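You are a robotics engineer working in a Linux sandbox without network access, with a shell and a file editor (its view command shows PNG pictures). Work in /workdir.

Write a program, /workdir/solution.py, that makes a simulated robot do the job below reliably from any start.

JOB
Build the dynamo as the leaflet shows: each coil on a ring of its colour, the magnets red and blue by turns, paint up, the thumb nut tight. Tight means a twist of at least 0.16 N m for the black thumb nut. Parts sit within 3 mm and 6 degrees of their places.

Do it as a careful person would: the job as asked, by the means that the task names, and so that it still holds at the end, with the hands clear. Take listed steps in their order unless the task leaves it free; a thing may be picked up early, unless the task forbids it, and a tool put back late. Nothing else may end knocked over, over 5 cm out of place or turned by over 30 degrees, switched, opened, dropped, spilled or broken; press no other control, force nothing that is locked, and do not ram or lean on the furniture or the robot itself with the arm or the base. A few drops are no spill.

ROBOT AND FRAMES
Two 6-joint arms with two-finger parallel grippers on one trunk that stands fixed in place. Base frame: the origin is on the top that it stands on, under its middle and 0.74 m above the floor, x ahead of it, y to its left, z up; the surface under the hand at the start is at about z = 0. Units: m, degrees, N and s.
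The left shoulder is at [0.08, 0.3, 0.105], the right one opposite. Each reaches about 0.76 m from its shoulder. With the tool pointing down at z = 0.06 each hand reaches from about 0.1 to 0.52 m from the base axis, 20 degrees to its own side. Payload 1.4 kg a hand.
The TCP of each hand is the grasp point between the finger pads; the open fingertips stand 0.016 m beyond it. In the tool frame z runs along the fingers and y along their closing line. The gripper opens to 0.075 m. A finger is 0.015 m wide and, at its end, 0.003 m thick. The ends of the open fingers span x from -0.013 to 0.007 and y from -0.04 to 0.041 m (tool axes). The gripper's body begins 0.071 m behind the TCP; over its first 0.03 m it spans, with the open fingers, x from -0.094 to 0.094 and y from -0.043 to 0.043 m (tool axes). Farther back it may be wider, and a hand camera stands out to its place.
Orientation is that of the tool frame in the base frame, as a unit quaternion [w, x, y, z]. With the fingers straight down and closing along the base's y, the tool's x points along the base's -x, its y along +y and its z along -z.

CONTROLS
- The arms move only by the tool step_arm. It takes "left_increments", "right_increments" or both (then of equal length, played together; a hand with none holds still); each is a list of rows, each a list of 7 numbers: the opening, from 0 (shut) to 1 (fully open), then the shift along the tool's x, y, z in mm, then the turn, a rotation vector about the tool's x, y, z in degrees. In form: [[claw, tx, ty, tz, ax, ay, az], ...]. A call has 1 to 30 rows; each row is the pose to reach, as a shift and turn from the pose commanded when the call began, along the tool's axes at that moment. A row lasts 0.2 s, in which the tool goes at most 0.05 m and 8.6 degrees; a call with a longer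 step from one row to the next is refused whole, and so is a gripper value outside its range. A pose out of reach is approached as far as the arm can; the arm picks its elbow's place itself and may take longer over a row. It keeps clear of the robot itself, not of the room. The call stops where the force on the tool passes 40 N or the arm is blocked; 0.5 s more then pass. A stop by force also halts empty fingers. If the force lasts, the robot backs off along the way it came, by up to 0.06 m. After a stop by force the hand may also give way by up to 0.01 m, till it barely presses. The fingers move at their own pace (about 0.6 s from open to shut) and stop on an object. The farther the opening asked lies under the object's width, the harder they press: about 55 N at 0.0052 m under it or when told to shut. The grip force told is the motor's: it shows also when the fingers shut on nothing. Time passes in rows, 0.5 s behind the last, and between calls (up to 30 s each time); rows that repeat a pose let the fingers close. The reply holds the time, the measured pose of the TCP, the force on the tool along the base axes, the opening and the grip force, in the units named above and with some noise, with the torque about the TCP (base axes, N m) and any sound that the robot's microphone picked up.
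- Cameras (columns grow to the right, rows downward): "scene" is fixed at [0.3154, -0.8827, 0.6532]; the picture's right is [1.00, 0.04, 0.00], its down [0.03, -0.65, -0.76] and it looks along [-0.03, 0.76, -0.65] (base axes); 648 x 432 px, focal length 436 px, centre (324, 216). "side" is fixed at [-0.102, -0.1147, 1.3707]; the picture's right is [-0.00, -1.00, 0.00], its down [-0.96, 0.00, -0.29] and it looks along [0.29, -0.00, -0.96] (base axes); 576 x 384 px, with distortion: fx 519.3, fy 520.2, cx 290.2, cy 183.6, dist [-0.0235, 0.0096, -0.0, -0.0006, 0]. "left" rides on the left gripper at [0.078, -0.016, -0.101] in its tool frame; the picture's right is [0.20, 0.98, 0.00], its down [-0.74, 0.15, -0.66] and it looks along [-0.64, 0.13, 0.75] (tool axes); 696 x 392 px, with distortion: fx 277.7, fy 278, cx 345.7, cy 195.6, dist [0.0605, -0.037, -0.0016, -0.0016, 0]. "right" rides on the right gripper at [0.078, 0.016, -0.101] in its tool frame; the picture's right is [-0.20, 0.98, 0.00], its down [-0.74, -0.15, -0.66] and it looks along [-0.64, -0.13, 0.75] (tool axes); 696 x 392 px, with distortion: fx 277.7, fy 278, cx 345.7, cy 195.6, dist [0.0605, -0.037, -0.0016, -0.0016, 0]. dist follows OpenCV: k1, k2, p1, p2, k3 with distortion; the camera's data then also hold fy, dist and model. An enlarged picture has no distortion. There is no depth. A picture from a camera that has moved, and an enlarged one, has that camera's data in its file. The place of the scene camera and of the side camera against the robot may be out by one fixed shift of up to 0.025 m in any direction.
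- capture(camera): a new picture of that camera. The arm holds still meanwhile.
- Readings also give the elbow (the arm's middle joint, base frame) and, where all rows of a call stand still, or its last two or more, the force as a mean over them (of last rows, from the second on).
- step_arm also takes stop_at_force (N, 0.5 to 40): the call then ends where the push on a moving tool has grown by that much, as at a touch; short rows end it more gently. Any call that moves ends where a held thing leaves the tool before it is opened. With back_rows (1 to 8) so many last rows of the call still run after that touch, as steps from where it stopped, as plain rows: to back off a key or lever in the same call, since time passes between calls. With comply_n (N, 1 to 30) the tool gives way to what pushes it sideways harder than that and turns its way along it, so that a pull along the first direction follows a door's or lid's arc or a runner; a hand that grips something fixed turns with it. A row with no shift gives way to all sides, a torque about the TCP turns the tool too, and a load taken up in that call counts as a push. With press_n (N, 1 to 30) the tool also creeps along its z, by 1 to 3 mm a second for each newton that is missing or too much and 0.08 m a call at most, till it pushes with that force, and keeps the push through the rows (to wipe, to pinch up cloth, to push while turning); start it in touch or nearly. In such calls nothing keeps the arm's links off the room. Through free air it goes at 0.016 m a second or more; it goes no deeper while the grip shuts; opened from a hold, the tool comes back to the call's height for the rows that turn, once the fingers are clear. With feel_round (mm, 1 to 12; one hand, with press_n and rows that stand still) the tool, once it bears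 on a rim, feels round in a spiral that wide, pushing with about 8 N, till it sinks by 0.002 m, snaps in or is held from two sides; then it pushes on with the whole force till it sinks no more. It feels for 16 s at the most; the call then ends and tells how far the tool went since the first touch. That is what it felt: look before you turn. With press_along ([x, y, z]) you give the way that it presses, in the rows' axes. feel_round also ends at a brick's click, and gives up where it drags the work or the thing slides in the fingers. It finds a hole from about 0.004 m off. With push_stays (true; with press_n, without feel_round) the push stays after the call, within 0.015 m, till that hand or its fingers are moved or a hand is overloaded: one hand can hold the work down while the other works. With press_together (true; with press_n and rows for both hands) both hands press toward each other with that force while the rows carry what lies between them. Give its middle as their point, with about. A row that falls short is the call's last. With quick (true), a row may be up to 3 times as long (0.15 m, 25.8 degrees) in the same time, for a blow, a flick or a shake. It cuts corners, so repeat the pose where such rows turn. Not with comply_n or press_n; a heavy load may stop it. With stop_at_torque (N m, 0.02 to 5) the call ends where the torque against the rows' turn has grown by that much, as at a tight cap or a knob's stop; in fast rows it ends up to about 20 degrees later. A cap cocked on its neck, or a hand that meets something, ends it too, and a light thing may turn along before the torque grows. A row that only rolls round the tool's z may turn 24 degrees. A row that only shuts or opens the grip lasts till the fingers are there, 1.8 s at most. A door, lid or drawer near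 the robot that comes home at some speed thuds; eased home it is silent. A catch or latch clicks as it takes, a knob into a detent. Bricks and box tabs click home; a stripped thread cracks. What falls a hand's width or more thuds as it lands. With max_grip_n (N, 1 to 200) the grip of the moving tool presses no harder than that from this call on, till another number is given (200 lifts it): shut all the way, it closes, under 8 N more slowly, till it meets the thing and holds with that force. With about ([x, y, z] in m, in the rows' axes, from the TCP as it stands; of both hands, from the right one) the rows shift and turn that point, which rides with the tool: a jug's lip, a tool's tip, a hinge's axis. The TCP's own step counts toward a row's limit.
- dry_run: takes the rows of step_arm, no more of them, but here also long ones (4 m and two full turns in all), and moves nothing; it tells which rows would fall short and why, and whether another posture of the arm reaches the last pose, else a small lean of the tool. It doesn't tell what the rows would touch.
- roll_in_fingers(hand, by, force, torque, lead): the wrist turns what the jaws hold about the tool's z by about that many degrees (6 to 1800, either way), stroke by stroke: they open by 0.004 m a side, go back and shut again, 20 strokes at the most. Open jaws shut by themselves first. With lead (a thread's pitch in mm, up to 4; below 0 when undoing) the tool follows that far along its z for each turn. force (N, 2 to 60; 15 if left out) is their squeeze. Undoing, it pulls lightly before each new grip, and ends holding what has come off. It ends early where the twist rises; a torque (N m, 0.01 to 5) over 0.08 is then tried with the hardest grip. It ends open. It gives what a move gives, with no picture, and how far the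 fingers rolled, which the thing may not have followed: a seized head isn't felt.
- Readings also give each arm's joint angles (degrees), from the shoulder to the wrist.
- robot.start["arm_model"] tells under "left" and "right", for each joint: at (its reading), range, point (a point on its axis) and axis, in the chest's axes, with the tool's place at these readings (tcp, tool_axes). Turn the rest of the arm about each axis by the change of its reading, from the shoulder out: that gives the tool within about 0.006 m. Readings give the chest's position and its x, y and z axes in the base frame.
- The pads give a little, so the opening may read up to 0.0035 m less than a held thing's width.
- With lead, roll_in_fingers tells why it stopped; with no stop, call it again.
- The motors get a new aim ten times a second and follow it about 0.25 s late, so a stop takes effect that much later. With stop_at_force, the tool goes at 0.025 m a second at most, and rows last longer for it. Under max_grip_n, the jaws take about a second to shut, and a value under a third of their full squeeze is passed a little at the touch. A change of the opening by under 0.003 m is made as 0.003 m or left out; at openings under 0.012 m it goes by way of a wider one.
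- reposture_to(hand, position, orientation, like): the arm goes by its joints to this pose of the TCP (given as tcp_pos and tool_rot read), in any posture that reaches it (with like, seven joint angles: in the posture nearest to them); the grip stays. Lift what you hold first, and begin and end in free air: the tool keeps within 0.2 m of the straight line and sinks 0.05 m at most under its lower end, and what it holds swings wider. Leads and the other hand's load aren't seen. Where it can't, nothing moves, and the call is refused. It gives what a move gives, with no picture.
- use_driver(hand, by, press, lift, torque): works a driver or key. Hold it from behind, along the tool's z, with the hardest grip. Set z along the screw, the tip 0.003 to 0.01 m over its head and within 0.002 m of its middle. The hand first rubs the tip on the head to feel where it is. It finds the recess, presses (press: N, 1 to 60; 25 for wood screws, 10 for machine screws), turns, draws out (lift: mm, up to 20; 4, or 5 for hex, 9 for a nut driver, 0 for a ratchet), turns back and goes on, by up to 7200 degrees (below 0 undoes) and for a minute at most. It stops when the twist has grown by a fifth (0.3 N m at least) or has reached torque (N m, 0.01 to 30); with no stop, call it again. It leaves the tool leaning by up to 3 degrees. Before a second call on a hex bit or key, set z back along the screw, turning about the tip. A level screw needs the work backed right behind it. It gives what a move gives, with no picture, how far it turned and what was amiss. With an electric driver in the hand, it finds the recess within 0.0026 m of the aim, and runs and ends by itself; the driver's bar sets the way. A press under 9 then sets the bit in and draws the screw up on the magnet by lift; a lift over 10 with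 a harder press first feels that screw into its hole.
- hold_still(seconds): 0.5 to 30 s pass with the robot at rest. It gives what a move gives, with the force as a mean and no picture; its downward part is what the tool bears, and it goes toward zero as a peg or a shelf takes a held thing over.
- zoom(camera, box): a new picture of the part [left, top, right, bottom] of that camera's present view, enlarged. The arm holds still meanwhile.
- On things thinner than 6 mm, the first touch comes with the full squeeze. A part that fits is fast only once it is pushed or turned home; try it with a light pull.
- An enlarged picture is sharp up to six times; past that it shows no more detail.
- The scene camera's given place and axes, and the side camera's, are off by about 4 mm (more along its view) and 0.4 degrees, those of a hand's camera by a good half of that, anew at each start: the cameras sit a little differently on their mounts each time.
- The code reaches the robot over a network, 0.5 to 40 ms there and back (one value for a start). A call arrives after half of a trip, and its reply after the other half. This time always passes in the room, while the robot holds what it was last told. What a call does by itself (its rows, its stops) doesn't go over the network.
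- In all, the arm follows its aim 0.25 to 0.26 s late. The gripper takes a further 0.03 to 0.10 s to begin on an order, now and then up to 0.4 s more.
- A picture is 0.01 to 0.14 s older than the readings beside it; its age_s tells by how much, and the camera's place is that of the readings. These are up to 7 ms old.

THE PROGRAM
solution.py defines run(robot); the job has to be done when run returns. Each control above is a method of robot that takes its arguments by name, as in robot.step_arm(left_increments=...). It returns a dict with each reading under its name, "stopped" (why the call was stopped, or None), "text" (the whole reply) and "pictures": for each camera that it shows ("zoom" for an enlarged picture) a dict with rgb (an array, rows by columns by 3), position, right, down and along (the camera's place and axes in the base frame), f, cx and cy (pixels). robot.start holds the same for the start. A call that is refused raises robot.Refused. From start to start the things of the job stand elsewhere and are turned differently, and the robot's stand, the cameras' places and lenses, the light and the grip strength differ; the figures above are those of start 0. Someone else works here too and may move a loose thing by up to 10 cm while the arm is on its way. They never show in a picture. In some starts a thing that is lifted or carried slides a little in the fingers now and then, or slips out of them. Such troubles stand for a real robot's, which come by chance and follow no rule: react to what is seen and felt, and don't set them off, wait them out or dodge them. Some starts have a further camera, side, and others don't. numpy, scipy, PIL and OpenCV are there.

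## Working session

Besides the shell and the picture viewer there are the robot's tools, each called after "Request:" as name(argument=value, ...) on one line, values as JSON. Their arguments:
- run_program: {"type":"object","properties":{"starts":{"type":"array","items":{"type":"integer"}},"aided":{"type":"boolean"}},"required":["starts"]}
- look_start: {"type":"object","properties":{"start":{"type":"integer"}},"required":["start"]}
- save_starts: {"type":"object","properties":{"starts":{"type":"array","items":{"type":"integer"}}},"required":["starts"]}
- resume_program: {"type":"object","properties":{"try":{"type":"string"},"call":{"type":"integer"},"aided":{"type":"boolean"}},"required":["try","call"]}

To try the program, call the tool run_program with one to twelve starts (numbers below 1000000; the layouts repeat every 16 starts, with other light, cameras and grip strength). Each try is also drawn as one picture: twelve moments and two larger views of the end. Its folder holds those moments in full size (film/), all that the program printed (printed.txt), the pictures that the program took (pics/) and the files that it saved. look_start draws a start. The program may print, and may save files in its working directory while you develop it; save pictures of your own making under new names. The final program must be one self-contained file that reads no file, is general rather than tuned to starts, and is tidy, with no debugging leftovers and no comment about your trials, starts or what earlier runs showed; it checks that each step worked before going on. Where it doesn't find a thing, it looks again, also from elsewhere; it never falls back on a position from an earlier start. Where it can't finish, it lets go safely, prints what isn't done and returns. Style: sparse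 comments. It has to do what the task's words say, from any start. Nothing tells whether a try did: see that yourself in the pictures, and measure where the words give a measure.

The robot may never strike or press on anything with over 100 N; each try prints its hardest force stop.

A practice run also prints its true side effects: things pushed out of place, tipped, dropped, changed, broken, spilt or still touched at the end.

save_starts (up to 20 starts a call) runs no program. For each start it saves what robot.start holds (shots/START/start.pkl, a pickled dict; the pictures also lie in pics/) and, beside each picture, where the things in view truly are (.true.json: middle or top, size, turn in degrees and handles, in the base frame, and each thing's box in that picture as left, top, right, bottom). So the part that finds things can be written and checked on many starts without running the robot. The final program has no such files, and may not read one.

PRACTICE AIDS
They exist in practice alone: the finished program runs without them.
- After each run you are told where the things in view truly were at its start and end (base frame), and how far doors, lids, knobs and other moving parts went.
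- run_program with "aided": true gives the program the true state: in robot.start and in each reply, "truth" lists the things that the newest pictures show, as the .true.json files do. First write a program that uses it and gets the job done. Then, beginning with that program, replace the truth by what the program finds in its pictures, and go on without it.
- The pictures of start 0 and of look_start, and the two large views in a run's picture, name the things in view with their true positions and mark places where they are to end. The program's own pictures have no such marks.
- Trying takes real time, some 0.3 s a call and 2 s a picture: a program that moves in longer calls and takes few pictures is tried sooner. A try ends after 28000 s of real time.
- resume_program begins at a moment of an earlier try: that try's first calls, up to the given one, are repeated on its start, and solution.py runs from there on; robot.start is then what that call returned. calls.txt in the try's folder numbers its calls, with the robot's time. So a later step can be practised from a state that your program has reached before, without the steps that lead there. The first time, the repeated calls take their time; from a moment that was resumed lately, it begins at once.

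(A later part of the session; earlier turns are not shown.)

View /workdir/v/a.png

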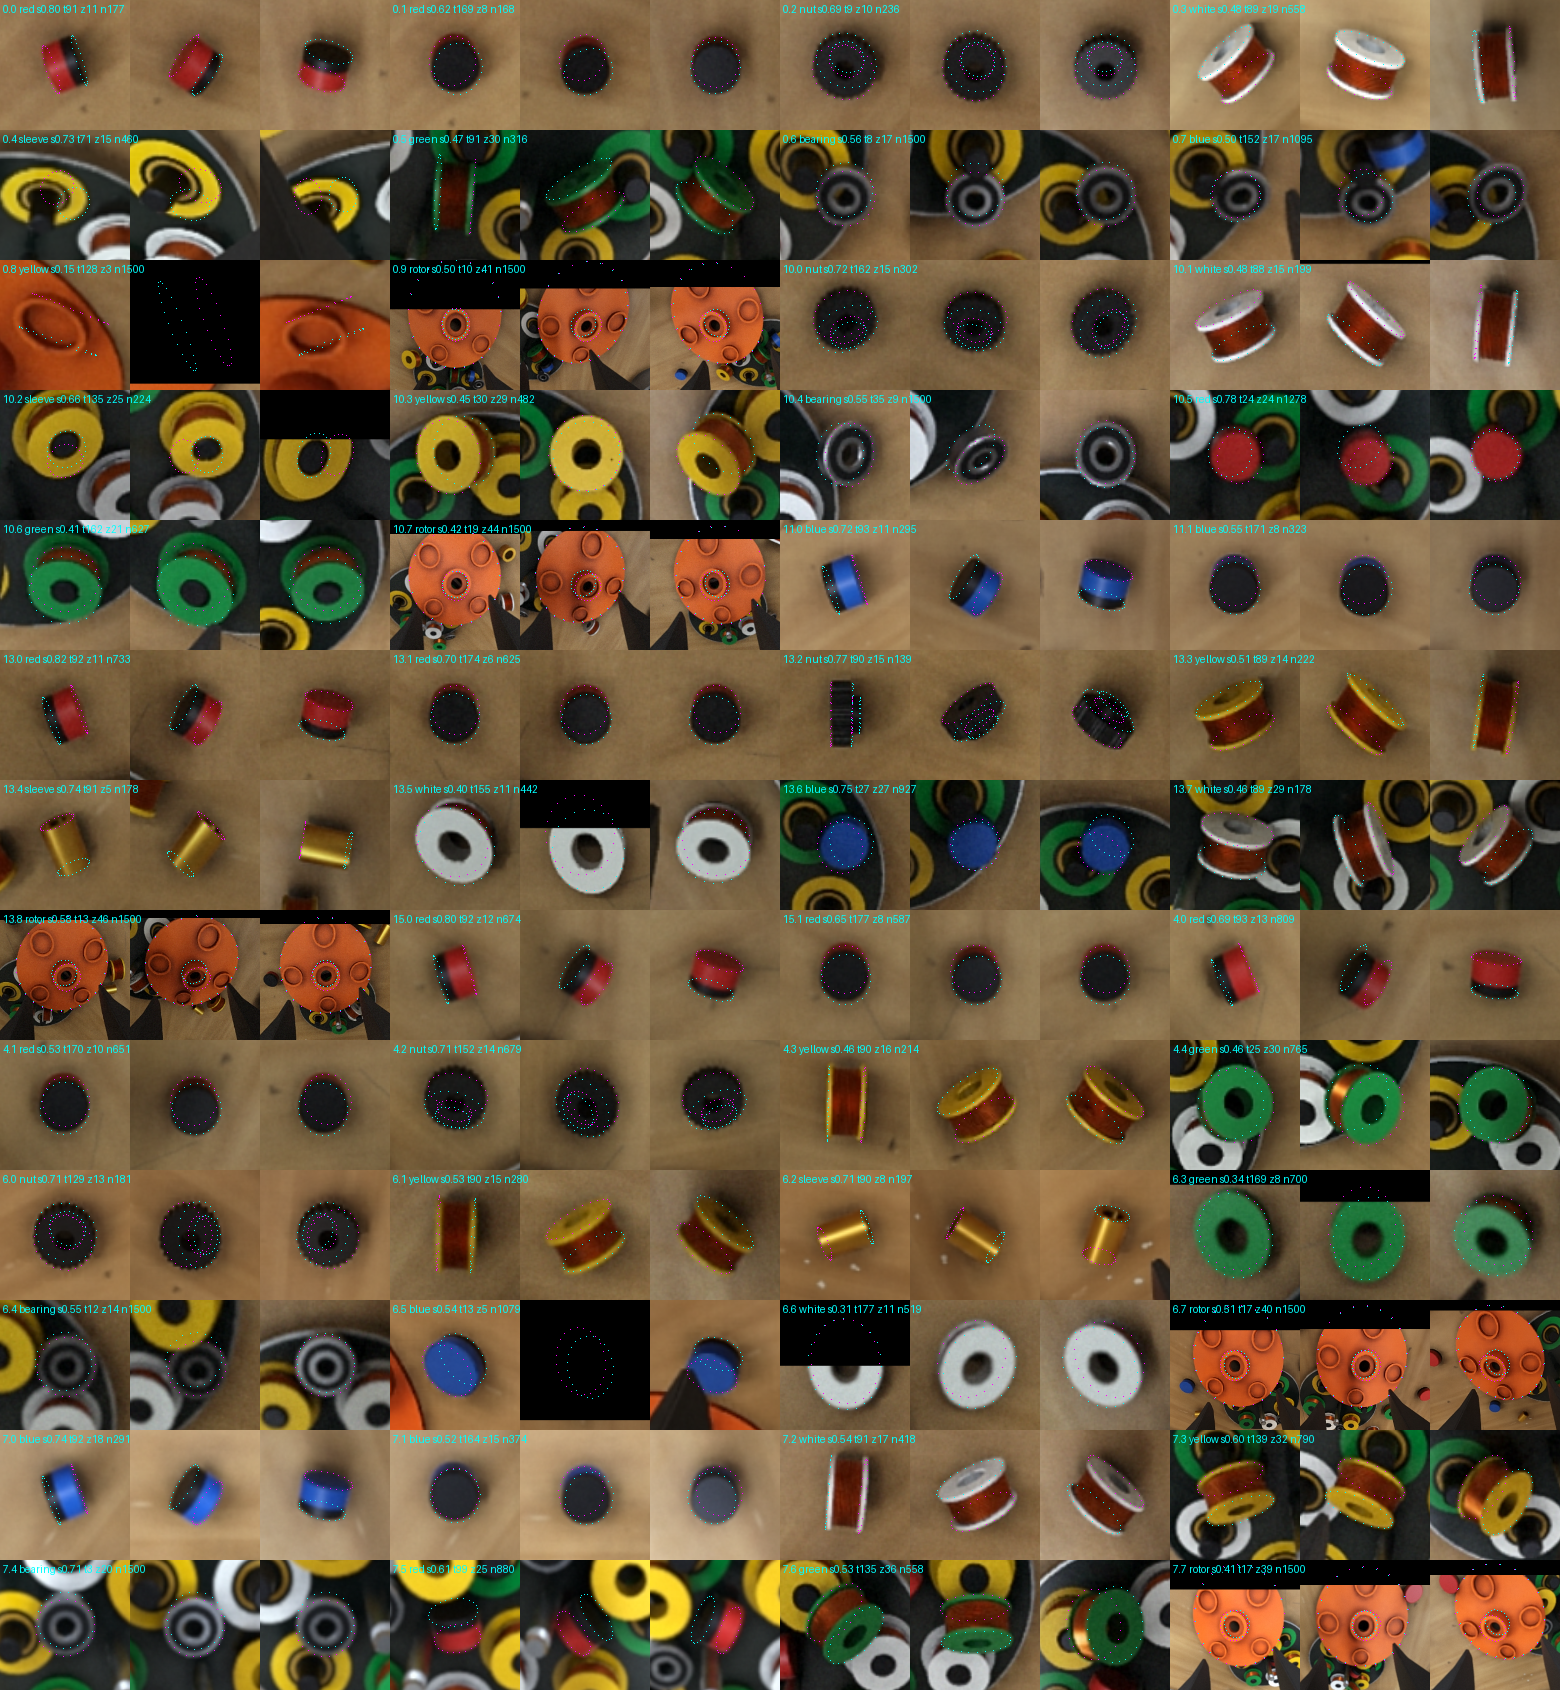

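```bash
cd /workdir && ls && wc -l p*.py
```

```text
V.py
V0.py
bak
build.py
cal1.py
cal10.pkl
cal14.pkl
cal2.py
cal3.py
cal4.py
cal5.py
cal6.pkl
col.py
col2.py
dbg.py
dev.py
events.py
exp_head.py
fake.py
fing.py
fits.py
ins.py
lay.py
lg.sh
lm.py
m1.pkl
m1.py
m2.py
m3.py
m4.py
m5.py
m6.py
meas0.py
mkset.py
mont.py
p1_geo.py
p2_vis.py
p2b.py
p3_arm.py
p4_bench.py
p5_move.py
p6_look.py
p7_job.py
pics
rec.py
replay.py
runs
sets
sets.py
shots
solution.py
start0
t1.py
t10.py
t11.py
t12.py
t13.py
t14.py
t15.py
t16.py
t17.py
t17.sh
t2.py
t3.py
t4.py
t5.py
t6.py
t7.py
t8.py
t9.py
t_survey.py
t_tip.py
tr.py
truth.py
v
vz.py
x_drop.py
x_dry.py
x_fine.py
x_late.py
x_nut.py
x_short.py
x_survey.py
   82 p1_geo.py
  363 p2_vis.py
   95 p2b.py
  283 p3_arm.py
  299 p4_bench.py
  157 p5_move.py
  201 p6_look.py
  344 p7_job.py
 1824 total
```

```bash
cd /workdir && cat p1_geo.py p2_vis.py
```

```text
"""Builds the pedal desk dynamo. Lengths are in mm; a pose is a 4 x 4 matrix."""
from collections import namedtuple
from functools import lru_cache
from itertools import combinations

import cv2
import numpy as np
from scipy.ndimage import gaussian_filter1d, minimum_filter1d
from scipy.optimize import linear_sum_assignment
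from scipy.spatial.transform import Rotation

UP = np.array([0.0, 0.0, 1.0])


class Trouble(Exception):
    """A step did not work and may be tried again."""


class GiveUp(Exception):
    """The job cannot be finished."""


def frame(place=(0, 0, 0), axes=None):
    pose = np.eye(4)
    pose[:3, 3] = place
    if axes is not None:
        pose[:3, :3] = axes
    return pose


def raised(pose, mm):
    return frame(UP * mm) @ pose


def turn(vector):
    return cv2.Rodrigues(np.asarray(vector, float))[0]


def turn_of(axes):
    return Rotation.from_matrix(axes[:3, :3]).as_rotvec()


def about_z(degrees):
    return turn([0, 0, np.radians(degrees)])


def between(a, b):
    """The shortest turn that takes the direction a to b."""
    axis = np.cross(a, b)
    size = np.linalg.norm(axis)
    return turn(axis * np.arctan2(size, a @ b) / max(size, 1e-12))


def angle(a, b):
    return np.degrees(np.arctan2(np.linalg.norm(np.cross(a, b)), a @ b))


def inverse(pose):
    return frame(-pose[:3, :3].T @ pose[:3, 3], pose[:3, :3].T)


def apply(pose, points):
    return np.asarray(points, float) @ pose[:3, :3].T + pose[:3, 3]


def wrap(degrees, period=360):
    return (degrees + period / 2) % period - period / 2


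def bearing_of(vector):
    return np.degrees(np.arctan2(vector[1], vector[0]))


def polar(radius, degrees, z=0.0):
    a = np.radians(degrees)
    return np.stack(np.broadcast_arrays(radius * np.cos(a), radius * np.sin(a), z), -1)


def apart(a, b):
    return float(np.hypot(a[0] - b[0], a[1] - b[1]))


# A rim is a level circle on a part (origin: the middle of its foot). The part's own colour is
# found `inset` mm from it. `arc` is the stretch in view: its middle, counted from the side
# that faces the camera, and its half width. Only plain rims serve for the first, wide search.
Rim = namedtuple('Rim', 'radius z inset arc plain rough x y', defaults=(True, 0.0, 0.0, 0.0))
Solid = namedtuple('Solid', 'x y radius foot top')
Probe = namedtuple('Probe', 'tone radius z arc x y', defaults=(0.0, 0.0))
Shape = namedtuple('Shape', 'radius height rims probes solids', defaults=((),))
ALL, NEAR, FAR = (0, 180), (0, 62), (180, 85)

PLATE_TOP, PEG_TOP, SHAFT_TOP = 12.0, 32.0, 73.3
DISC_TOP, POCKET_TOP = 3.8, 10.9
PEGS = polar(54.0, np.arange(6) * 60.0)
POCKETS = polar(55.0, np.arange(4) * 90.0)


def coil_shape(colour):
    rims = [Rim(18, 18, -5, FAR), Rim(7.5, 18, 5, ALL), Rim(18, 18, -5, NEAR, False),
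            Rim(18, 16, None, NEAR, False), Rim(18, 0, None, NEAR, False)]
    return Shape(18, 18, rims, [[Probe(colour, 10, 18, ALL), Probe(colour, 16, 18, ALL)],
                                [Probe('-' + colour, 21, 18, FAR)]])


def magnet_shape(colour):
    rims = [Rim(12.5, 15, -4, FAR), Rim(12.5, 5.7, -2.5, NEAR), Rim(12.5, 15, -4, NEAR, False),
            Rim(12.33, 0, None, NEAR, False)]
    return Shape(12.5, 16, rims, [[Probe(colour, 4, 16, ALL), Probe(colour, 10.5, 16, ALL)],
                                  [Probe('-' + colour, 15, 16, FAR), Probe('-' + colour, 12.5, 2, NEAR)]])


def stator_shape():
    rims = [Rim(83.27, PLATE_TOP, -3, ALL, False)]
    for x, y, _ in PEGS:
        rims += [Rim(22.6, PLATE_TOP, -2.5, ALL, x=x, y=y), Rim(14.15, PLATE_TOP, 2.5, ALL, False, x=x, y=y)]
    probes = [[Probe('paint', 20.3, PLATE_TOP, ALL, x, y) for x, y, _ in PEGS],
              [Probe('dark', 25, PLATE_TOP, ALL, x, y) for x, y, _ in PEGS],
              [Probe('dark', 80, PLATE_TOP, ALL)], [Probe('-dark', 88, PLATE_TOP, FAR), Probe('-dark', 90, 0, NEAR)]]
    solids = [Solid(0, 0, 5, 0, SHAFT_TOP)] + [Solid(x, y, 6.75, 0, PEG_TOP) for x, y, _ in PEGS]
    return Shape(85, PLATE_TOP, rims, probes, solids)


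def rotor_shape():
    rims = [Rim(75, DISC_TOP, -2, ALL), Rim(20.96, 26, -2.2, ALL), Rim(16.6, 26, 2.2, ALL)]
    for x, y, _ in POCKETS:
        rims += [Rim(16.2, POCKET_TOP, -1.1, ALL, x=x, y=y), Rim(14, POCKET_TOP, 1.1, ALL, x=x, y=y)]
    probes = [[Probe('orange', 72, DISC_TOP, ALL), Probe('orange', 30, DISC_TOP, ALL)],
              [Probe('-orange', 79, DISC_TOP, FAR), Probe('-orange', 79, 0, NEAR)]]
    solids = [Solid(0, 0, 21, 0, 26)] + [Solid(x, y, 16.2, 0, POCKET_TOP) for x, y, _ in POCKETS]
    return Shape(75, DISC_TOP, rims, probes, solids)


SHAPES = {
    'stator': stator_shape(),
    'rotor': rotor_shape(),
    'yellow': coil_shape('yellow'), 'green': coil_shape('green'), 'white': coil_shape('white'),
    'red': magnet_shape('red'), 'blue': magnet_shape('blue'),
    'sleeve': Shape(9, 24, [Rim(9, 24, -1.5, ALL), Rim(6.05, 24, 1.5, NEAR), Rim(5.5, 23.3, -2, FAR),
                            Rim(9, 0, -2, NEAR)],
                    [[Probe('brass', 9, 4, (0, 45)), Probe('brass', 9, 12, (0, 45)), Probe('brass', 9, 20, (0, 45))],
                     [Probe('dim', 3, 24, ALL)], [Probe('-dark', 7.5, 24, ALL)],
                     [Probe('-brass', 12, 24, FAR), Probe('-brass', 12, 0, NEAR)]]),
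    'bearing': Shape(15, 9, [Rim(12.55, 9, -2.1, ALL), Rim(8.3, 9, 2.1, ALL), Rim(5.55, 8.5, None, NEAR, False)],
                     [[Probe('dark', 10.4, 9, ALL)], [Probe('-dark', 7, 9, ALL), Probe('-dark', 13.8, 9, ALL)]]),
    'nut': Shape(16, 15, [Rim(15.5, 15, -4, FAR, rough=0.5), Rim(5.4, 15, 4, ALL),
                          Rim(15.5, 4, -2, NEAR, rough=0.5)],
                 [[Probe('dark', 7.5, 15, ALL), Probe('dark', 13.5, 15, ALL)],
                  [Probe('-dark', 19, 15, FAR), Probe('-dark', 22, 2, NEAR)]]),
}

TONES = {
    'wood': lambda a, b, v: (abs(a) < 0.14) & (abs(b) < 0.24) & (v > -0.85),
    'yellow': lambda a, b, v: (abs(a) < 0.22) & (b > 0.45) & (v > 0.0),
    'green': lambda a, b, v: (a < -0.6) & (b > -0.2) & (v > -0.8),
    'white': lambda a, b, v: (a < -0.1) & (a > -0.45) & (b < -0.2) & (b > -0.65) & (v > 0.08),
    'paper': lambda a, b, v: (a < -0.08) & (a > -0.45) & (b < -0.2) & (b > -0.65) & (v > -0.5),
    'red': lambda a, b, v: (a > 0.45) & (b < 0.05) & (v > -0.9),
    'blue': lambda a, b, v: (a < -0.3) & (b < -0.65),
    'orange': lambda a, b, v: (a > 0.38) & (b > 0.1),
    'brass': lambda a, b, v: (a > -0.08) & (a < 0.5) & (b > 0.3) & (v < 0.2),
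    'dark': lambda a, b, v: (v < -0.75) & (abs(a) < 0.6),
    'dim': lambda a, b, v: v < -0.5,
    'gold': lambda a, b, v: (a > -0.25) & (a < 0.5) & (b > 0.3),
    'steel': lambda a, b, v: (abs(a + 0.2) < 0.25) & (abs(b + 0.35) < 0.3) & (v > -0.75),
    'black': lambda a, b, v: (abs(a + 0.1) < 0.45) & (b > -0.9) & ((v < -0.75) | (v < -0.15) & (b < -0.25)),
}


def log_tones(rgb):
    level = np.log(rgb + 8.0)
    return np.stack([level[..., 0] - level[..., 1], level[..., 1] - level[..., 2], level.max(-1)], -1)


class View:
    """A picture with its camera. `blind` marks what the robot's own hand hides."""

    def __init__(self, picture, wood=None):
        self.rgb = np.asarray(picture['rgb'], np.float32)
        self.size = np.array(self.rgb.shape[1::-1])
        u, _, vt = np.linalg.svd(np.array([picture['right'], picture['down'], picture['along']], float).T)
        self.pose = frame(np.array(picture['position']) * 1000, u @ vt)
        self.reading, self.width = None, 0.0
        self.focal = np.array([picture['f'], picture.get('fy') or picture['f']], float)
        self.centre = np.array([picture['cx'], picture['cy']], float) - 0.5
        self.lens = picture.get('dist')
        self.blind = np.zeros(self.rgb.shape[:2], np.uint8)
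        self.tones = log_tones(cv2.GaussianBlur(self.rgb, (0, 0), 0.6))
        self.masks = {}
        self.wood = self.wood_tone() if wood is None else wood

    def wood_tone(self):
        tones = self.tones[::4, ::4].reshape(-1, 3)
        a, b, v = tones.T
        likely = (a > 0.08) & (a < 0.36) & (b > 0.2) & (b < 0.62) & (v > 4.1)
        return np.median(tones[likely], 0) if likely.sum() > 300 else np.array([0.21, 0.38, 4.9])

    @property
    def eye(self):
        return self.pose[:3, 3]

    def mask(self, tone):
        if tone not in self.masks:
            if tone[0] == '-':
                self.masks[tone] = ~self.mask(tone[1:])
            elif tone == 'paint':
                self.masks[tone] = self.mask('yellow') | self.mask('green') | self.mask('white')
            else:
                self.masks[tone] = TONES[tone](*np.moveaxis(self.tones - self.wood, -1, 0))
        return self.masks[tone]

    def bend(self, flat):
        if self.lens is None:
            return flat
        k1, k2, p1, p2, k3 = self.lens
        x, y = np.clip(flat[..., 0], -2, 2), np.clip(flat[..., 1], -2, 2)
        r2 = np.minimum(x * x + y * y, 2.3)
        gain = r2 * (k1 + r2 * (k2 + r2 * k3))
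        return flat + np.stack([x * gain + 2 * p1 * x * y + p2 * (r2 + 2 * x * x),
                                y * gain + 2 * p2 * x * y + p1 * (r2 + 2 * y * y)], -1)

    def project(self, points):
        seen = (points - self.eye) @ self.pose[:3, :3]
        return self.bend(seen[..., :2] / np.maximum(seen[..., 2:], 1.0)) * self.focal + self.centre

    def on_level(self, pixels, z):
        bent = (np.asarray(pixels, float) - self.centre) / self.focal
        flat = bent
        for _ in range(4):
            flat = flat + bent - self.bend(flat)
        rays = np.concatenate([flat, np.ones_like(flat[..., :1])], -1) @ self.pose[:3, :3].T
        return self.eye + rays * (z - self.eye[2]) / np.minimum(rays[..., 2:], -0.02)

    def scale_at(self, point):
        return self.focal[0] / max((point - self.eye) @ self.pose[:3, 2], 1.0)

    def lookup(self, pixels):
        """Row and column of each pixel, and whether the picture shows it."""
        whole = np.rint(np.clip(pixels, -9, 9999)).astype(int)
        inside = ((whole >= 2) & (whole < self.size - 2)).all(-1)
        cols, rows = np.moveaxis(np.clip(whole, 0, self.size - 1), -1, 0)
        return rows, cols, inside & (self.blind[rows, cols] == 0)

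    def colours(self, pixels):
        pixels = pixels.astype(np.float32)
        return cv2.remap(self.rgb, pixels[..., 0], pixels[..., 1], cv2.INTER_LINEAR, borderMode=cv2.BORDER_REPLICATE)

    def cover(self, points):
        hull = cv2.convexHull(np.clip(self.project(points), -5000, 5000).astype(np.int32))
        cv2.fillConvexPoly(self.blind, hull, 1)


def hidden(points, eye, solids, margin=0.6):
    """Which points lie behind one of the upright cylinders, seen from the eye."""
    rise = np.maximum(eye[2] - points[..., 2], 1.0)
    way = eye[:2] - points[..., :2]
    result = np.zeros(points.shape[:-1], bool)
    for x, y, radius, foot, top in solids:
        offset = np.array([x, y]) - points[..., :2]
        first = np.maximum(foot - points[..., 2], 0) / rise
        last = (top - points[..., 2]) / rise
        share = np.clip((offset * way).sum(-1) / np.maximum((way * way).sum(-1), 1e-6), first, last)
        gap = np.linalg.norm(offset - share[..., None] * way, axis=-1)
        result |= (last > first + 1e-3) & (gap < radius + margin)
    return result


def arc_angles(item, eye, count):
    middle, half = item.arc
    return bearing_of(eye[:2] - (item.x, item.y)) + middle + half * (2 * np.arange(count) + 1 - count) / count


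def likeness(view, groups, pose, shifts, solids=()):
    """How well the tones round each shifted place match the probes, from 0 to 1."""
    eye = apply(inverse(pose), view.eye)
    score = np.ones(len(shifts))
    for group in groups:
        hits, seen, total = np.zeros(len(shifts)), np.zeros(len(shifts)), 0
        for probe in group:
            count = int(np.clip(probe.radius * probe.arc[1] / 150, 5, 28))
            points = polar(probe.radius, arc_angles(probe, eye, count), probe.z) + (probe.x, probe.y, 0)
            points = points[~hidden(points, eye, solids, 0.0)]
            rows, cols, shown = view.lookup(view.project(apply(pose, points[None] + shifts[:, None])))
            hits += (view.mask(probe.tone)[rows, cols] & shown).sum(1)
            seen += shown.sum(1)
            total += len(points)
        score *= hits / np.maximum(seen, max(0.35 * total, 1))
    return score


def outline_match(view, rims, pose, shifts, width, solids=()):
    """How much of the rims has an edge within `width` mm at each shifted place, from 0 to 1."""
    eye = apply(inverse(pose), view.eye)
    sides = []
    for rim in rims:
        angles = arc_angles(rim, eye, 16)
        points = np.array([polar(rim.radius + side * (width + rim.rough), angles, rim.z) for side in (-1, 1)])
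        points += (rim.x, rim.y, 0)
        sides.append(points[:, ~hidden(points.mean(0), eye, solids)])
    pixels = [view.project(apply(pose, points[None] + shifts[:, None])) for points in np.concatenate(sides, 1)]
    if not pixels[0].size:
        return np.zeros(len(shifts))
    shown = view.lookup(pixels[0])[2] & view.lookup(pixels[1])[2]
    contrast = np.linalg.norm(view.colours(pixels[0]) - view.colours(pixels[1]), axis=-1)
    return (shown * contrast ** 2 / (contrast ** 2 + 200)).sum(1) / np.maximum(shown.sum(1), shown.shape[1] / 2)


def grid(span, step):
    line = np.arange(-round(span / step), round(span / step) + 1) * step
    return np.stack([*np.meshgrid(line, line), np.zeros((len(line),) * 2)], -1).reshape(-1, 3)


def best_shift(view, groups, pose, span, step, solids=()):
    """Slides the probes over the part's own level; gives the best pose and its score."""
    shifts = grid(span, step)
    score = likeness(view, groups, pose, shifts, solids)
    best = shifts[np.argmax(score)]
    plateau = (score >= score.max() - 0.03) & (np.linalg.norm(shifts - best, axis=1) < 4 * step)
    return pose @ frame(shifts[plateau].mean(0)), float(score.max())


def height_over(view, tone, radius, pose):
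    """How far above its place a part stands whose seat fixes its axis, from the far edge of its top."""
    heights = np.arange(-4, 12, 0.5)
    probes = [[Probe(tone, radius - 1.3, 15, ALL)], [Probe('-' + tone, radius + 1.3, 15, FAR)]]
    score = likeness(view, probes, pose, heights[:, None] * UP)
    return heights[score > score.max() - 0.1].mean() if score.max() > 0.7 else None


def find_edges(view, rim, pose, reach, solids):
    """Searches across a rim for its edge; gives the points, where they show, and the normals."""
    eye = apply(inverse(pose), view.eye)
    middle = np.array([rim.x, rim.y, 0.0])
    scale = view.scale_at(apply(pose, middle))
    angles = arc_angles(rim, eye, int(np.clip(rim.radius * scale * rim.arc[1] / 110, 12, 96)))
    points = polar(rim.radius, angles, rim.z) + middle
    pixels = view.project(apply(pose, points))
    tangent = view.project(apply(pose, polar(rim.radius, angles + 0.1, rim.z) + middle)) - pixels
    tangent /= np.maximum(np.linalg.norm(tangent, axis=1, keepdims=True), 1e-9)
    normal = np.stack([-tangent[:, 1], tangent[:, 0]], -1) * np.sign(rim.inset or 1)
    span = max((reach + rim.rough) * scale, 1.5)
    shown = ~hidden(points, eye, solids)
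    for side in (-1, 0, 1):
        shown &= view.lookup(pixels + side * min(span, 4) * normal)[2]
    if shown.sum() < 3:
        return np.zeros((0, 3)), np.zeros((0, 2)), np.zeros((0, 2)), np.zeros(0, bool)
    points, pixels, tangent, normal, angles = (v[shown] for v in (points, pixels, tangent, normal, angles))
    step = max(0.5, span / 16)
    steps = np.arange(-int(span / step) - 7, int(span / step) + 8) * step
    line = pixels[:, None] + steps[None, :, None] * normal[:, None]
    profile = sum(view.colours(line + side * tangent[:, None]) for side in (-1, 0, 1)) / 3
    slope = np.linalg.norm(profile[:, 8:-4] - profile[:, 4:-8], axis=2)
    weight = np.exp(-0.7 * (steps[6:-6] / span) ** 2) * view.lookup(line[:, 6:-6])[2]
    if rim.inset:
        face = view.colours(view.project(apply(pose, polar(rim.radius + rim.inset, angles, rim.z) + middle))[None])
        off = log_tones(profile[:, :-12] + 20) - log_tones(np.median(face[0], 0) + 20)
        weight = weight / (1 + ((off / (0.35, 0.35, 0.4)) ** 2).sum(-1))
    peak = (slope[:, 1:-1] >= slope[:, :-2]) & (slope[:, 1:-1] >= slope[:, 2:])
    worth = (slope * weight)[:, 1:-1] * peak
    row, at = np.arange(len(points)), worth.argmax(1) + 1
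    before, top, after = (slope[row, at + k] for k in (-1, 0, 1))
    fine = np.clip(0.5 * (after - before) / np.maximum(2 * top - before - after, 1e-6), -1, 1)
    return points, pixels + (steps[at + 6] + fine * step)[:, None] * normal, normal, (top > 5) & (worth.max(1) > 0.7)


# The share of the points on the plain rims that lie on an edge, their number, and that share for all rims.
Fit = namedtuple('Fit', 'pose quality count support', defaults=(0.0, 0, 0.0))


def better(a, b):
    return b if b.quality + b.support > a.quality + a.support else a


def fit(view, shape, pose, reaches, slack=(8.0, 5.0), solids=()):
    """Fits the shape's rims to the edges in the view. `slack`: the trust in the pose, mm and degrees."""
    solids = list(shape.solids) + list(solids)
    stiffness = np.repeat([1 / slack[0], 1 / np.radians(slack[1])], 3)
    first, scale = pose, view.scale_at(pose[:3, 3])
    for reach in reaches:
        rims = [rim for rim in shape.rims if rim.plain or reach < 0.7]
        edges = [find_edges(view, rim, pose, reach, solids) for rim in rims]
        points, pixels, normal, clear = (np.concatenate(column) for column in zip(*edges))
        sizes = [len(edge[0]) for edge in edges]
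        rough = np.repeat([rim.rough for rim in rims], sizes)
        plain = np.repeat([rim.plain for rim in rims], sizes)
        spread = np.maximum(reach * scale / 4, 0.45) + 1.5 * rough * scale
        for _ in range(4):
            world = apply(pose, points)
            shown = view.project(world)
            miss = ((pixels - shown) * normal).sum(1)
            along = np.stack([((view.project(world + axis * 0.1) - shown) * normal).sum(1) * 10
                              for axis in np.eye(3)], -1)
            rows = np.hstack([along, np.cross(world - pose[:3, 3], along)])
            weight = clear / (spread ** 2 + miss ** 2) * spread ** 2 / (spread ** 2 + 0.3 * miss ** 2)
            drift = np.append(pose[:3, 3] - first[:3, 3], turn_of(pose[:3, :3] @ first[:3, :3].T))
            change = np.linalg.solve(np.diag(stiffness ** 2) + rows.T @ (rows * weight[:, None]),
                                     rows.T @ (miss * weight) - stiffness ** 2 * drift)
            pose = frame(pose[:3, 3] + change[:3], turn(change[3:]) @ pose[:3, :3])
    good = clear & (abs(miss) < 0.6 + (0.08 + 1.4 * rough) * scale)
    return Fit(pose, (good & plain).sum() / max(plain.sum(), 1), int(plain.sum()), good.sum() / max(len(good), 1))


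def locate(view, shape, pose, span, slack, solids=()):
    """The best fit of the shape within about `span` mm of the pose."""
    solids = list(solids)
    shifts = grid(span, 1.0)
    tone = likeness(view, shape.probes, pose, shifts, solids)
    hiding = solids + list(shape.solids)
    scores = []
    for depth in (0.0, -0.03, 0.03):
        start = frame((pose[:3, 3] - view.eye) * depth) @ pose
        match = outline_match(view, shape.rims, start, shifts * (1 + depth), 0.8, hiding)
        scores += [(score, start, shift * (1 + depth), shift)
                   for score, shift in zip(match * (3 + tone), shifts)]
    best, tried = Fit(pose), []
    for _, start, step, shift in sorted(scores, key=lambda score: -score[0]):
        if all(np.linalg.norm(shift - other) > 1.5 for other in tried):
            tried.append(shift)
            best = better(best, fit(view, shape, start @ frame(step), (1.5, 1.0, 0.6, 0.5), slack, solids))
            if min(best.quality, best.support + 0.15) > 0.88 or len(tried) > 5:
                break
    return best


def locate_wheel(view, shape, pose, span, slack, solids=()):
    """For the stator and the rotor: the rims round the axis give the place, then the others the heading."""
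    hub = [rim for rim in shape.rims if rim.x == rim.y == 0]
    first = [rim for rim in shape.rims if rim.x > 0 and abs(rim.y) < 1]
    count = (len(shape.rims) - len(hub)) // len(first)
    if span > 8:
        pose = best_shift(view, shape.probes[-2:], pose, span, max(span / 30, 1.5), solids)[0]
    pose = locate(view, shape._replace(rims=[rim._replace(plain=True) for rim in hub]), pose, 7, slack, solids).pose
    headings = np.arange(360) - 180 // count
    match = outline_match(view, [rim._replace(x=0, y=0) for rim in first], pose, polar(first[0].x, headings), 1.0)
    pose = pose @ frame(axes=about_z(headings[match.reshape(count, -1).sum(0).argmax()]))
    best = Fit(pose)
    for off in (0, 2.3, -2.3):
        best = better(best, fit(view, shape, pose @ frame(axes=about_z(off)), (1.5, 1, 0.6, 0.5), slack, solids))
        if best.quality > 0.88:
            break
    return best


def find(view, kind, pose, span, slack, solids=()):
    search = locate_wheel if kind in ('stator', 'rotor') else locate
    return search(view, SHAPES[kind], pose, span, slack, solids)
```

```bash
cd /workdir && cat p2b.py t17.py t17.sh t16.py
```

```text
# A part seen from any side: its cylinders (radius, foot, top), and bands of tone that face
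# down (-1), outward (0) or up (1).
Band = namedtuple('Band', 'tone radius z facing')
Skin = namedtuple('Skin', 'bodies bands')


def both_ends(height, *rings):
    return [Band(tone, radius, z, facing) for tone, radius in rings for z, facing in ((0, -1), (height, 1))]


SKINS = {
    **{colour: Skin([(18, 0, 18)], both_ends(18, (colour, 10), (colour, 15.5))
                    + [Band(colour, 18, 1, 0), Band(colour, 18, 17, 0)]
                    + [Band('orange', 17, z, 0) for z in (5, 9, 13)]) for colour in ('yellow', 'green', 'white')},
    **{colour: Skin([(12.5, 0, 15.5)], [Band('black', r, 0, -1) for r in (5, 10)] + [Band(colour, r, 16, 1) for r in (5, 10)]
                    + [Band('black', 12.5, 2.5, 0), Band(colour, 12.5, 8, 0), Band(colour, 12.5, 13, 0)])
       for colour in ('red', 'blue')},
    'sleeve': Skin([(9, 0, 24)], both_ends(24, ('gold', 7.5)) + [Band('gold', 9, z, 0) for z in (3, 9, 15, 21)]),
    'bearing': Skin([(15, 0, 9)], both_ends(9, ('steel', 7), ('dark', 10.4), ('dark', 10.5), ('steel', 13.8))),
    'nut': Skin([(15.7, 4, 15), (9, 0, 4)], [Band('black', 13, 4, -1), Band('black', 7.5, 0, -1), Band('black', 8, 15, 1),
                                            Band('black', 13, 15, 1), Band('black', 15, 7, 0), Band('black', 15, 12, 0)]),
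    'rotor': Skin([(75, 0, DISC_TOP), (21, DISC_TOP, 26)], [Band('orange', r, DISC_TOP, 1) for r in (35, 55, 70)]
                  + [Band('orange', 19, 26, 1), Band('-orange', 3, 19, 1)]),
}


def skin_match(views, skin, middles, axes, width):
    """How well parts with these middles and axes match the views in tone and outline, from 0 to 1."""
    half = max(top for _, _, top in skin.bodies) / 2
    sums = np.zeros((4, len(middles)))
    for view in views:
        sight = view.eye - middles
        distance = np.linalg.norm(sight, axis=1, keepdims=True)
        end_on = (sight * axes).sum(1, keepdims=True) / distance
        near = sight - axes * end_on * distance
        near /= np.maximum(np.linalg.norm(near, axis=1, keepdims=True), 1e-6)
        across = np.cross(axes, near)

        def pixels(radius, angles, z):
            ring = polar(radius, angles)[None]
            return view.project(middles[:, None] + ring[..., :1] * near[:, None] + ring[..., 1:2] * across[:, None]
                                + (z - half + 0 * end_on)[..., None] * axes[:, None])

        for tone, radius, z, facing in skin.bands:
            angles = np.arange(0, 360, 45) if facing else np.linspace(-55, 55, 5)
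            weight = np.maximum(facing * end_on, 0) if facing else np.sqrt(1 - np.minimum(end_on ** 2, 1))
            rows, cols, shown = view.lookup(pixels(radius, angles, z))
            sums[0] += (weight * view.mask(tone)[rows, cols] * shown).mean(1)
            sums[1] += (weight * np.maximum(shown, 0.3)).mean(1)
        way = np.sign(end_on)
        for radius, foot, top in skin.bodies:
            middle, reach = (foot + top) / 2, (top - foot) / 2
            for angles, side in ((np.linspace(110, 250, 7), way), (np.linspace(-70, 70, 7), -way), ((-88, 88), 0 * way)):
                inner, outer = (pixels(radius + grow, angles, middle + side * (reach + grow)) for grow in (-width, width))
                shown = view.lookup(inner)[2] & view.lookup(outer)[2]
                contrast = (np.log((view.colours(inner) + 12) / (view.colours(outer) + 12)) ** 2).sum(-1)
                sums[2] += radius * (shown * contrast / (contrast + 0.15)).sum(1)
                sums[3] += radius * np.maximum(shown, 0.3).sum(1)
    return (sums[0] / np.maximum(sums[1], 1e-6)) ** 2 * sums[2] / sums[3]


def locate_fallen(views, kind, places):
    """The best pose, in any attitude, of a part whose middle is near one of the places, and its score."""
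    skin, random = SKINS[kind], np.random.default_rng(0)
    middles = places[random.integers(len(places), size=12000)]
    axes = np.zeros_like(middles) + UP
    for mm, spread, width in ((1.5, 2, 3), (3, 0.4, 2.5), (2.5, 0.3, 2), (2, 0.2, 1.5), (1.3, 0.12, 1.2), (0.8, 0.07, 1), (0.5, 0.04, 1)):
        moved = (random.random((len(middles), 1)) > 0.05)
        middles = middles + moved * random.normal(0, mm, middles.shape)
        axes = (axes + moved * random.normal(0, spread, axes.shape)) * random.choice((1, -1), (len(axes), 1), p=(0.9, 0.1))
        axes /= np.linalg.norm(axes, axis=1, keepdims=True)
        scores = skin_match(views, skin, middles, axes, width)
        order = np.argsort(-scores)[:1500]
        cells = np.rint(np.hstack([middles[order] / (4 * mm), axes[order] / max(2 * spread, 0.3)]))
        kept = order[np.sort(np.unique(cells, axis=0, return_index=True)[1])[:int(60 * mm)]]
        score, middles, axes = scores[kept[0]], np.repeat(middles[kept], 40, 0), np.repeat(axes[kept], 40, 0)
    half = max(top for _, _, top in skin.bodies) / 2
    return frame(middles[0] - half * axes[0], between(UP, axes[0])), score


def toned_places(views, kind, near, span, solids):
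    """Places in the air round `near` that show the part's tones in all views, and lie in nothing known."""
    size = SHAPES[kind].radius
    places = (grid(span, 4) + (*near[:2], 0) + np.arange(6, 76, 4)[:, None, None] * UP).reshape(-1, 3)
    for x, y, radius, foot, top in solids:
        places = places[(np.hypot(places[:, 0] - x, places[:, 1] - y) > radius + 3) | (abs(places[:, 2] - (foot + top) / 2) > (top - foot) / 2 + 3)]
    worth, seen = np.ones(len(places)), np.zeros(len(places))
    for view in views:
        own = np.any([view.mask(band.tone) for band in SKINS[kind].bands if band.tone[0] != '-'], 0) & (view.blind == 0)
        inner, outer = (cv2.blur(own.astype(np.float32), (1 + int(size * view.scale_at(near) * share),) * 2) for share in (1.3, 4))
        rows, cols, shown = view.lookup(view.project(places))
        worth = np.where(shown, np.minimum(worth, (inner - 0.7 * outer)[rows, cols]), worth)
        seen += shown
    worth *= seen > 1
    return places[np.argsort(-worth)[:1500]][:max((worth > 0.5 * worth.max()).sum(), 1)]
import sys,time,pickle; from t16 import *; from lm import montage
from V import *; exec(open('p2b.py').read())
np.set_printoptions(precision=1,suppress=True)
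part=int(sys.argv[1]); nparts=int(sys.argv[2]); sel=sys.argv[3:]; out=[]
def draw(v,kind,pose,size=130):
    sk=SKINS[kind]; half=max(t for _,_,t in sk.bodies)/2; im,M=crop(v,apply(pose,UP*half),34 if kind!='rotor' else 105,size)
    for r,f,t in sk.bodies:
        for z,col in((f,(0,255,255)),(t,(255,0,255))):
            for p in v.project(apply(pose,polar(r,np.arange(0,360,15),z)))@M[:,:2].T+M[:,2]: cv2.circle(im,tuple(np.rint(p).astype(int).tolist()),0,col)
    return im
for i,d in enumerate(drops()):
    if i%nparts!=part or sel and not any(s in(d['tag'],d['kind']) for s in sel): continue
    views=[d['mk'](c) for c in d['views'] if not c['zoom']]; t0=time.time()
    solids=[s for k,p in d['parts'] for s in Part(k,p).solids()]
    P=toned_places(views,d['kind'],d['near']*(1,1,0),130,solids); pose,score=locate_fallen(views,d['kind'],P); q=Part(d['kind'],pose)
    tag=f"{d['tag']} {d['kind']} s{score:.2f} t{angle(pose[:3,2],UP):.0f} z{q.middle[2]:.0f} n{len(P)}"
    print(tag,q.middle,'| truth',d['place'],d['tilt'],f'{time.time()-t0:.1f}s') if sel else 0
    out.append((i,np.hstack([draw(v,d['kind'],pose) for v in views]),tag,time.time()-t0))
pickle.dump(out,open(f'v/o{part}.pk','wb'))
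export OMP_NUM_THREADS=1
python3 ${T:-t17.py} 0 2 $@ & python3 ${T:-t17.py} 1 2 $@; wait
python3 -c "
import pickle; from lm import montage
o=sorted(pickle.load(open('v/o0.pk','rb'))+pickle.load(open('v/o1.pk','rb')),key=lambda x:x[0]); print(len(o),max(x[3] for x in o))
montage([x[1] for x in o],'v/a.png',4,1,[x[2] for x in o])"
import pickle,glob,rec,sys,numpy as np,V,cv2
def drops(pat='014*'):
    for f in sorted(glob.glob(f'runs/{pat}/drops.pkl')):
        run=f.split('/')[1]; R=rec.load(run)[1]; R=[r for r in R if not isinstance(r[2],str)]
        for i,d in enumerate(pickle.load(open(f,'rb'))):
            def mk(c,R=R):
                rgb=rec.pic(R[c['call']-1][2])['rgb']
                v=V.View(dict(rgb=rgb,right=[1,0,0],down=[0,1,0],along=[0,0,1],position=[0,0,0],f=1,cx=0,cy=0),c['wood'])
                v.pose,v.focal,v.centre,v.lens=c['pose'],c['focal'],c['centre'],c['lens']; v.blind=np.unpackbits(c['blind']).reshape(rgb.shape[:2]); return v
            yield dict(d,tag=f"{run[9:]}.{i}",mk=mk)
def crop(v,place,mm=40,size=150):
    p=v.project(place); h=mm*v.scale_at(place); M=np.array([[size/2/h,0,size/2-p[0]*size/2/h],[0,size/2/h,size/2-p[1]*size/2/h]])
    return cv2.warpAffine(np.clip(v.rgb,0,255).astype(np.uint8),M,(size,size),flags=cv2.INTER_LINEAR),M
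if __name__=='__main__':
    from lm import montage
    ims=[];tags=[]
    for d in drops():
        if d['place'] is None: continue
        Z=[c for c in d['views'] if c['zoom']]
        ims.append(np.hstack([crop(d['mk'](c),d['place'],40 if d['kind']!='rotor' else 110,140)[0] for c in (Z*3)[:3]])); tags.append(f"{d['tag']} {d['kind']} t{d['tilt']} z{d['place'][2]:.0f}")
    montage(ims,'v/a.png',4,1,tags)
```

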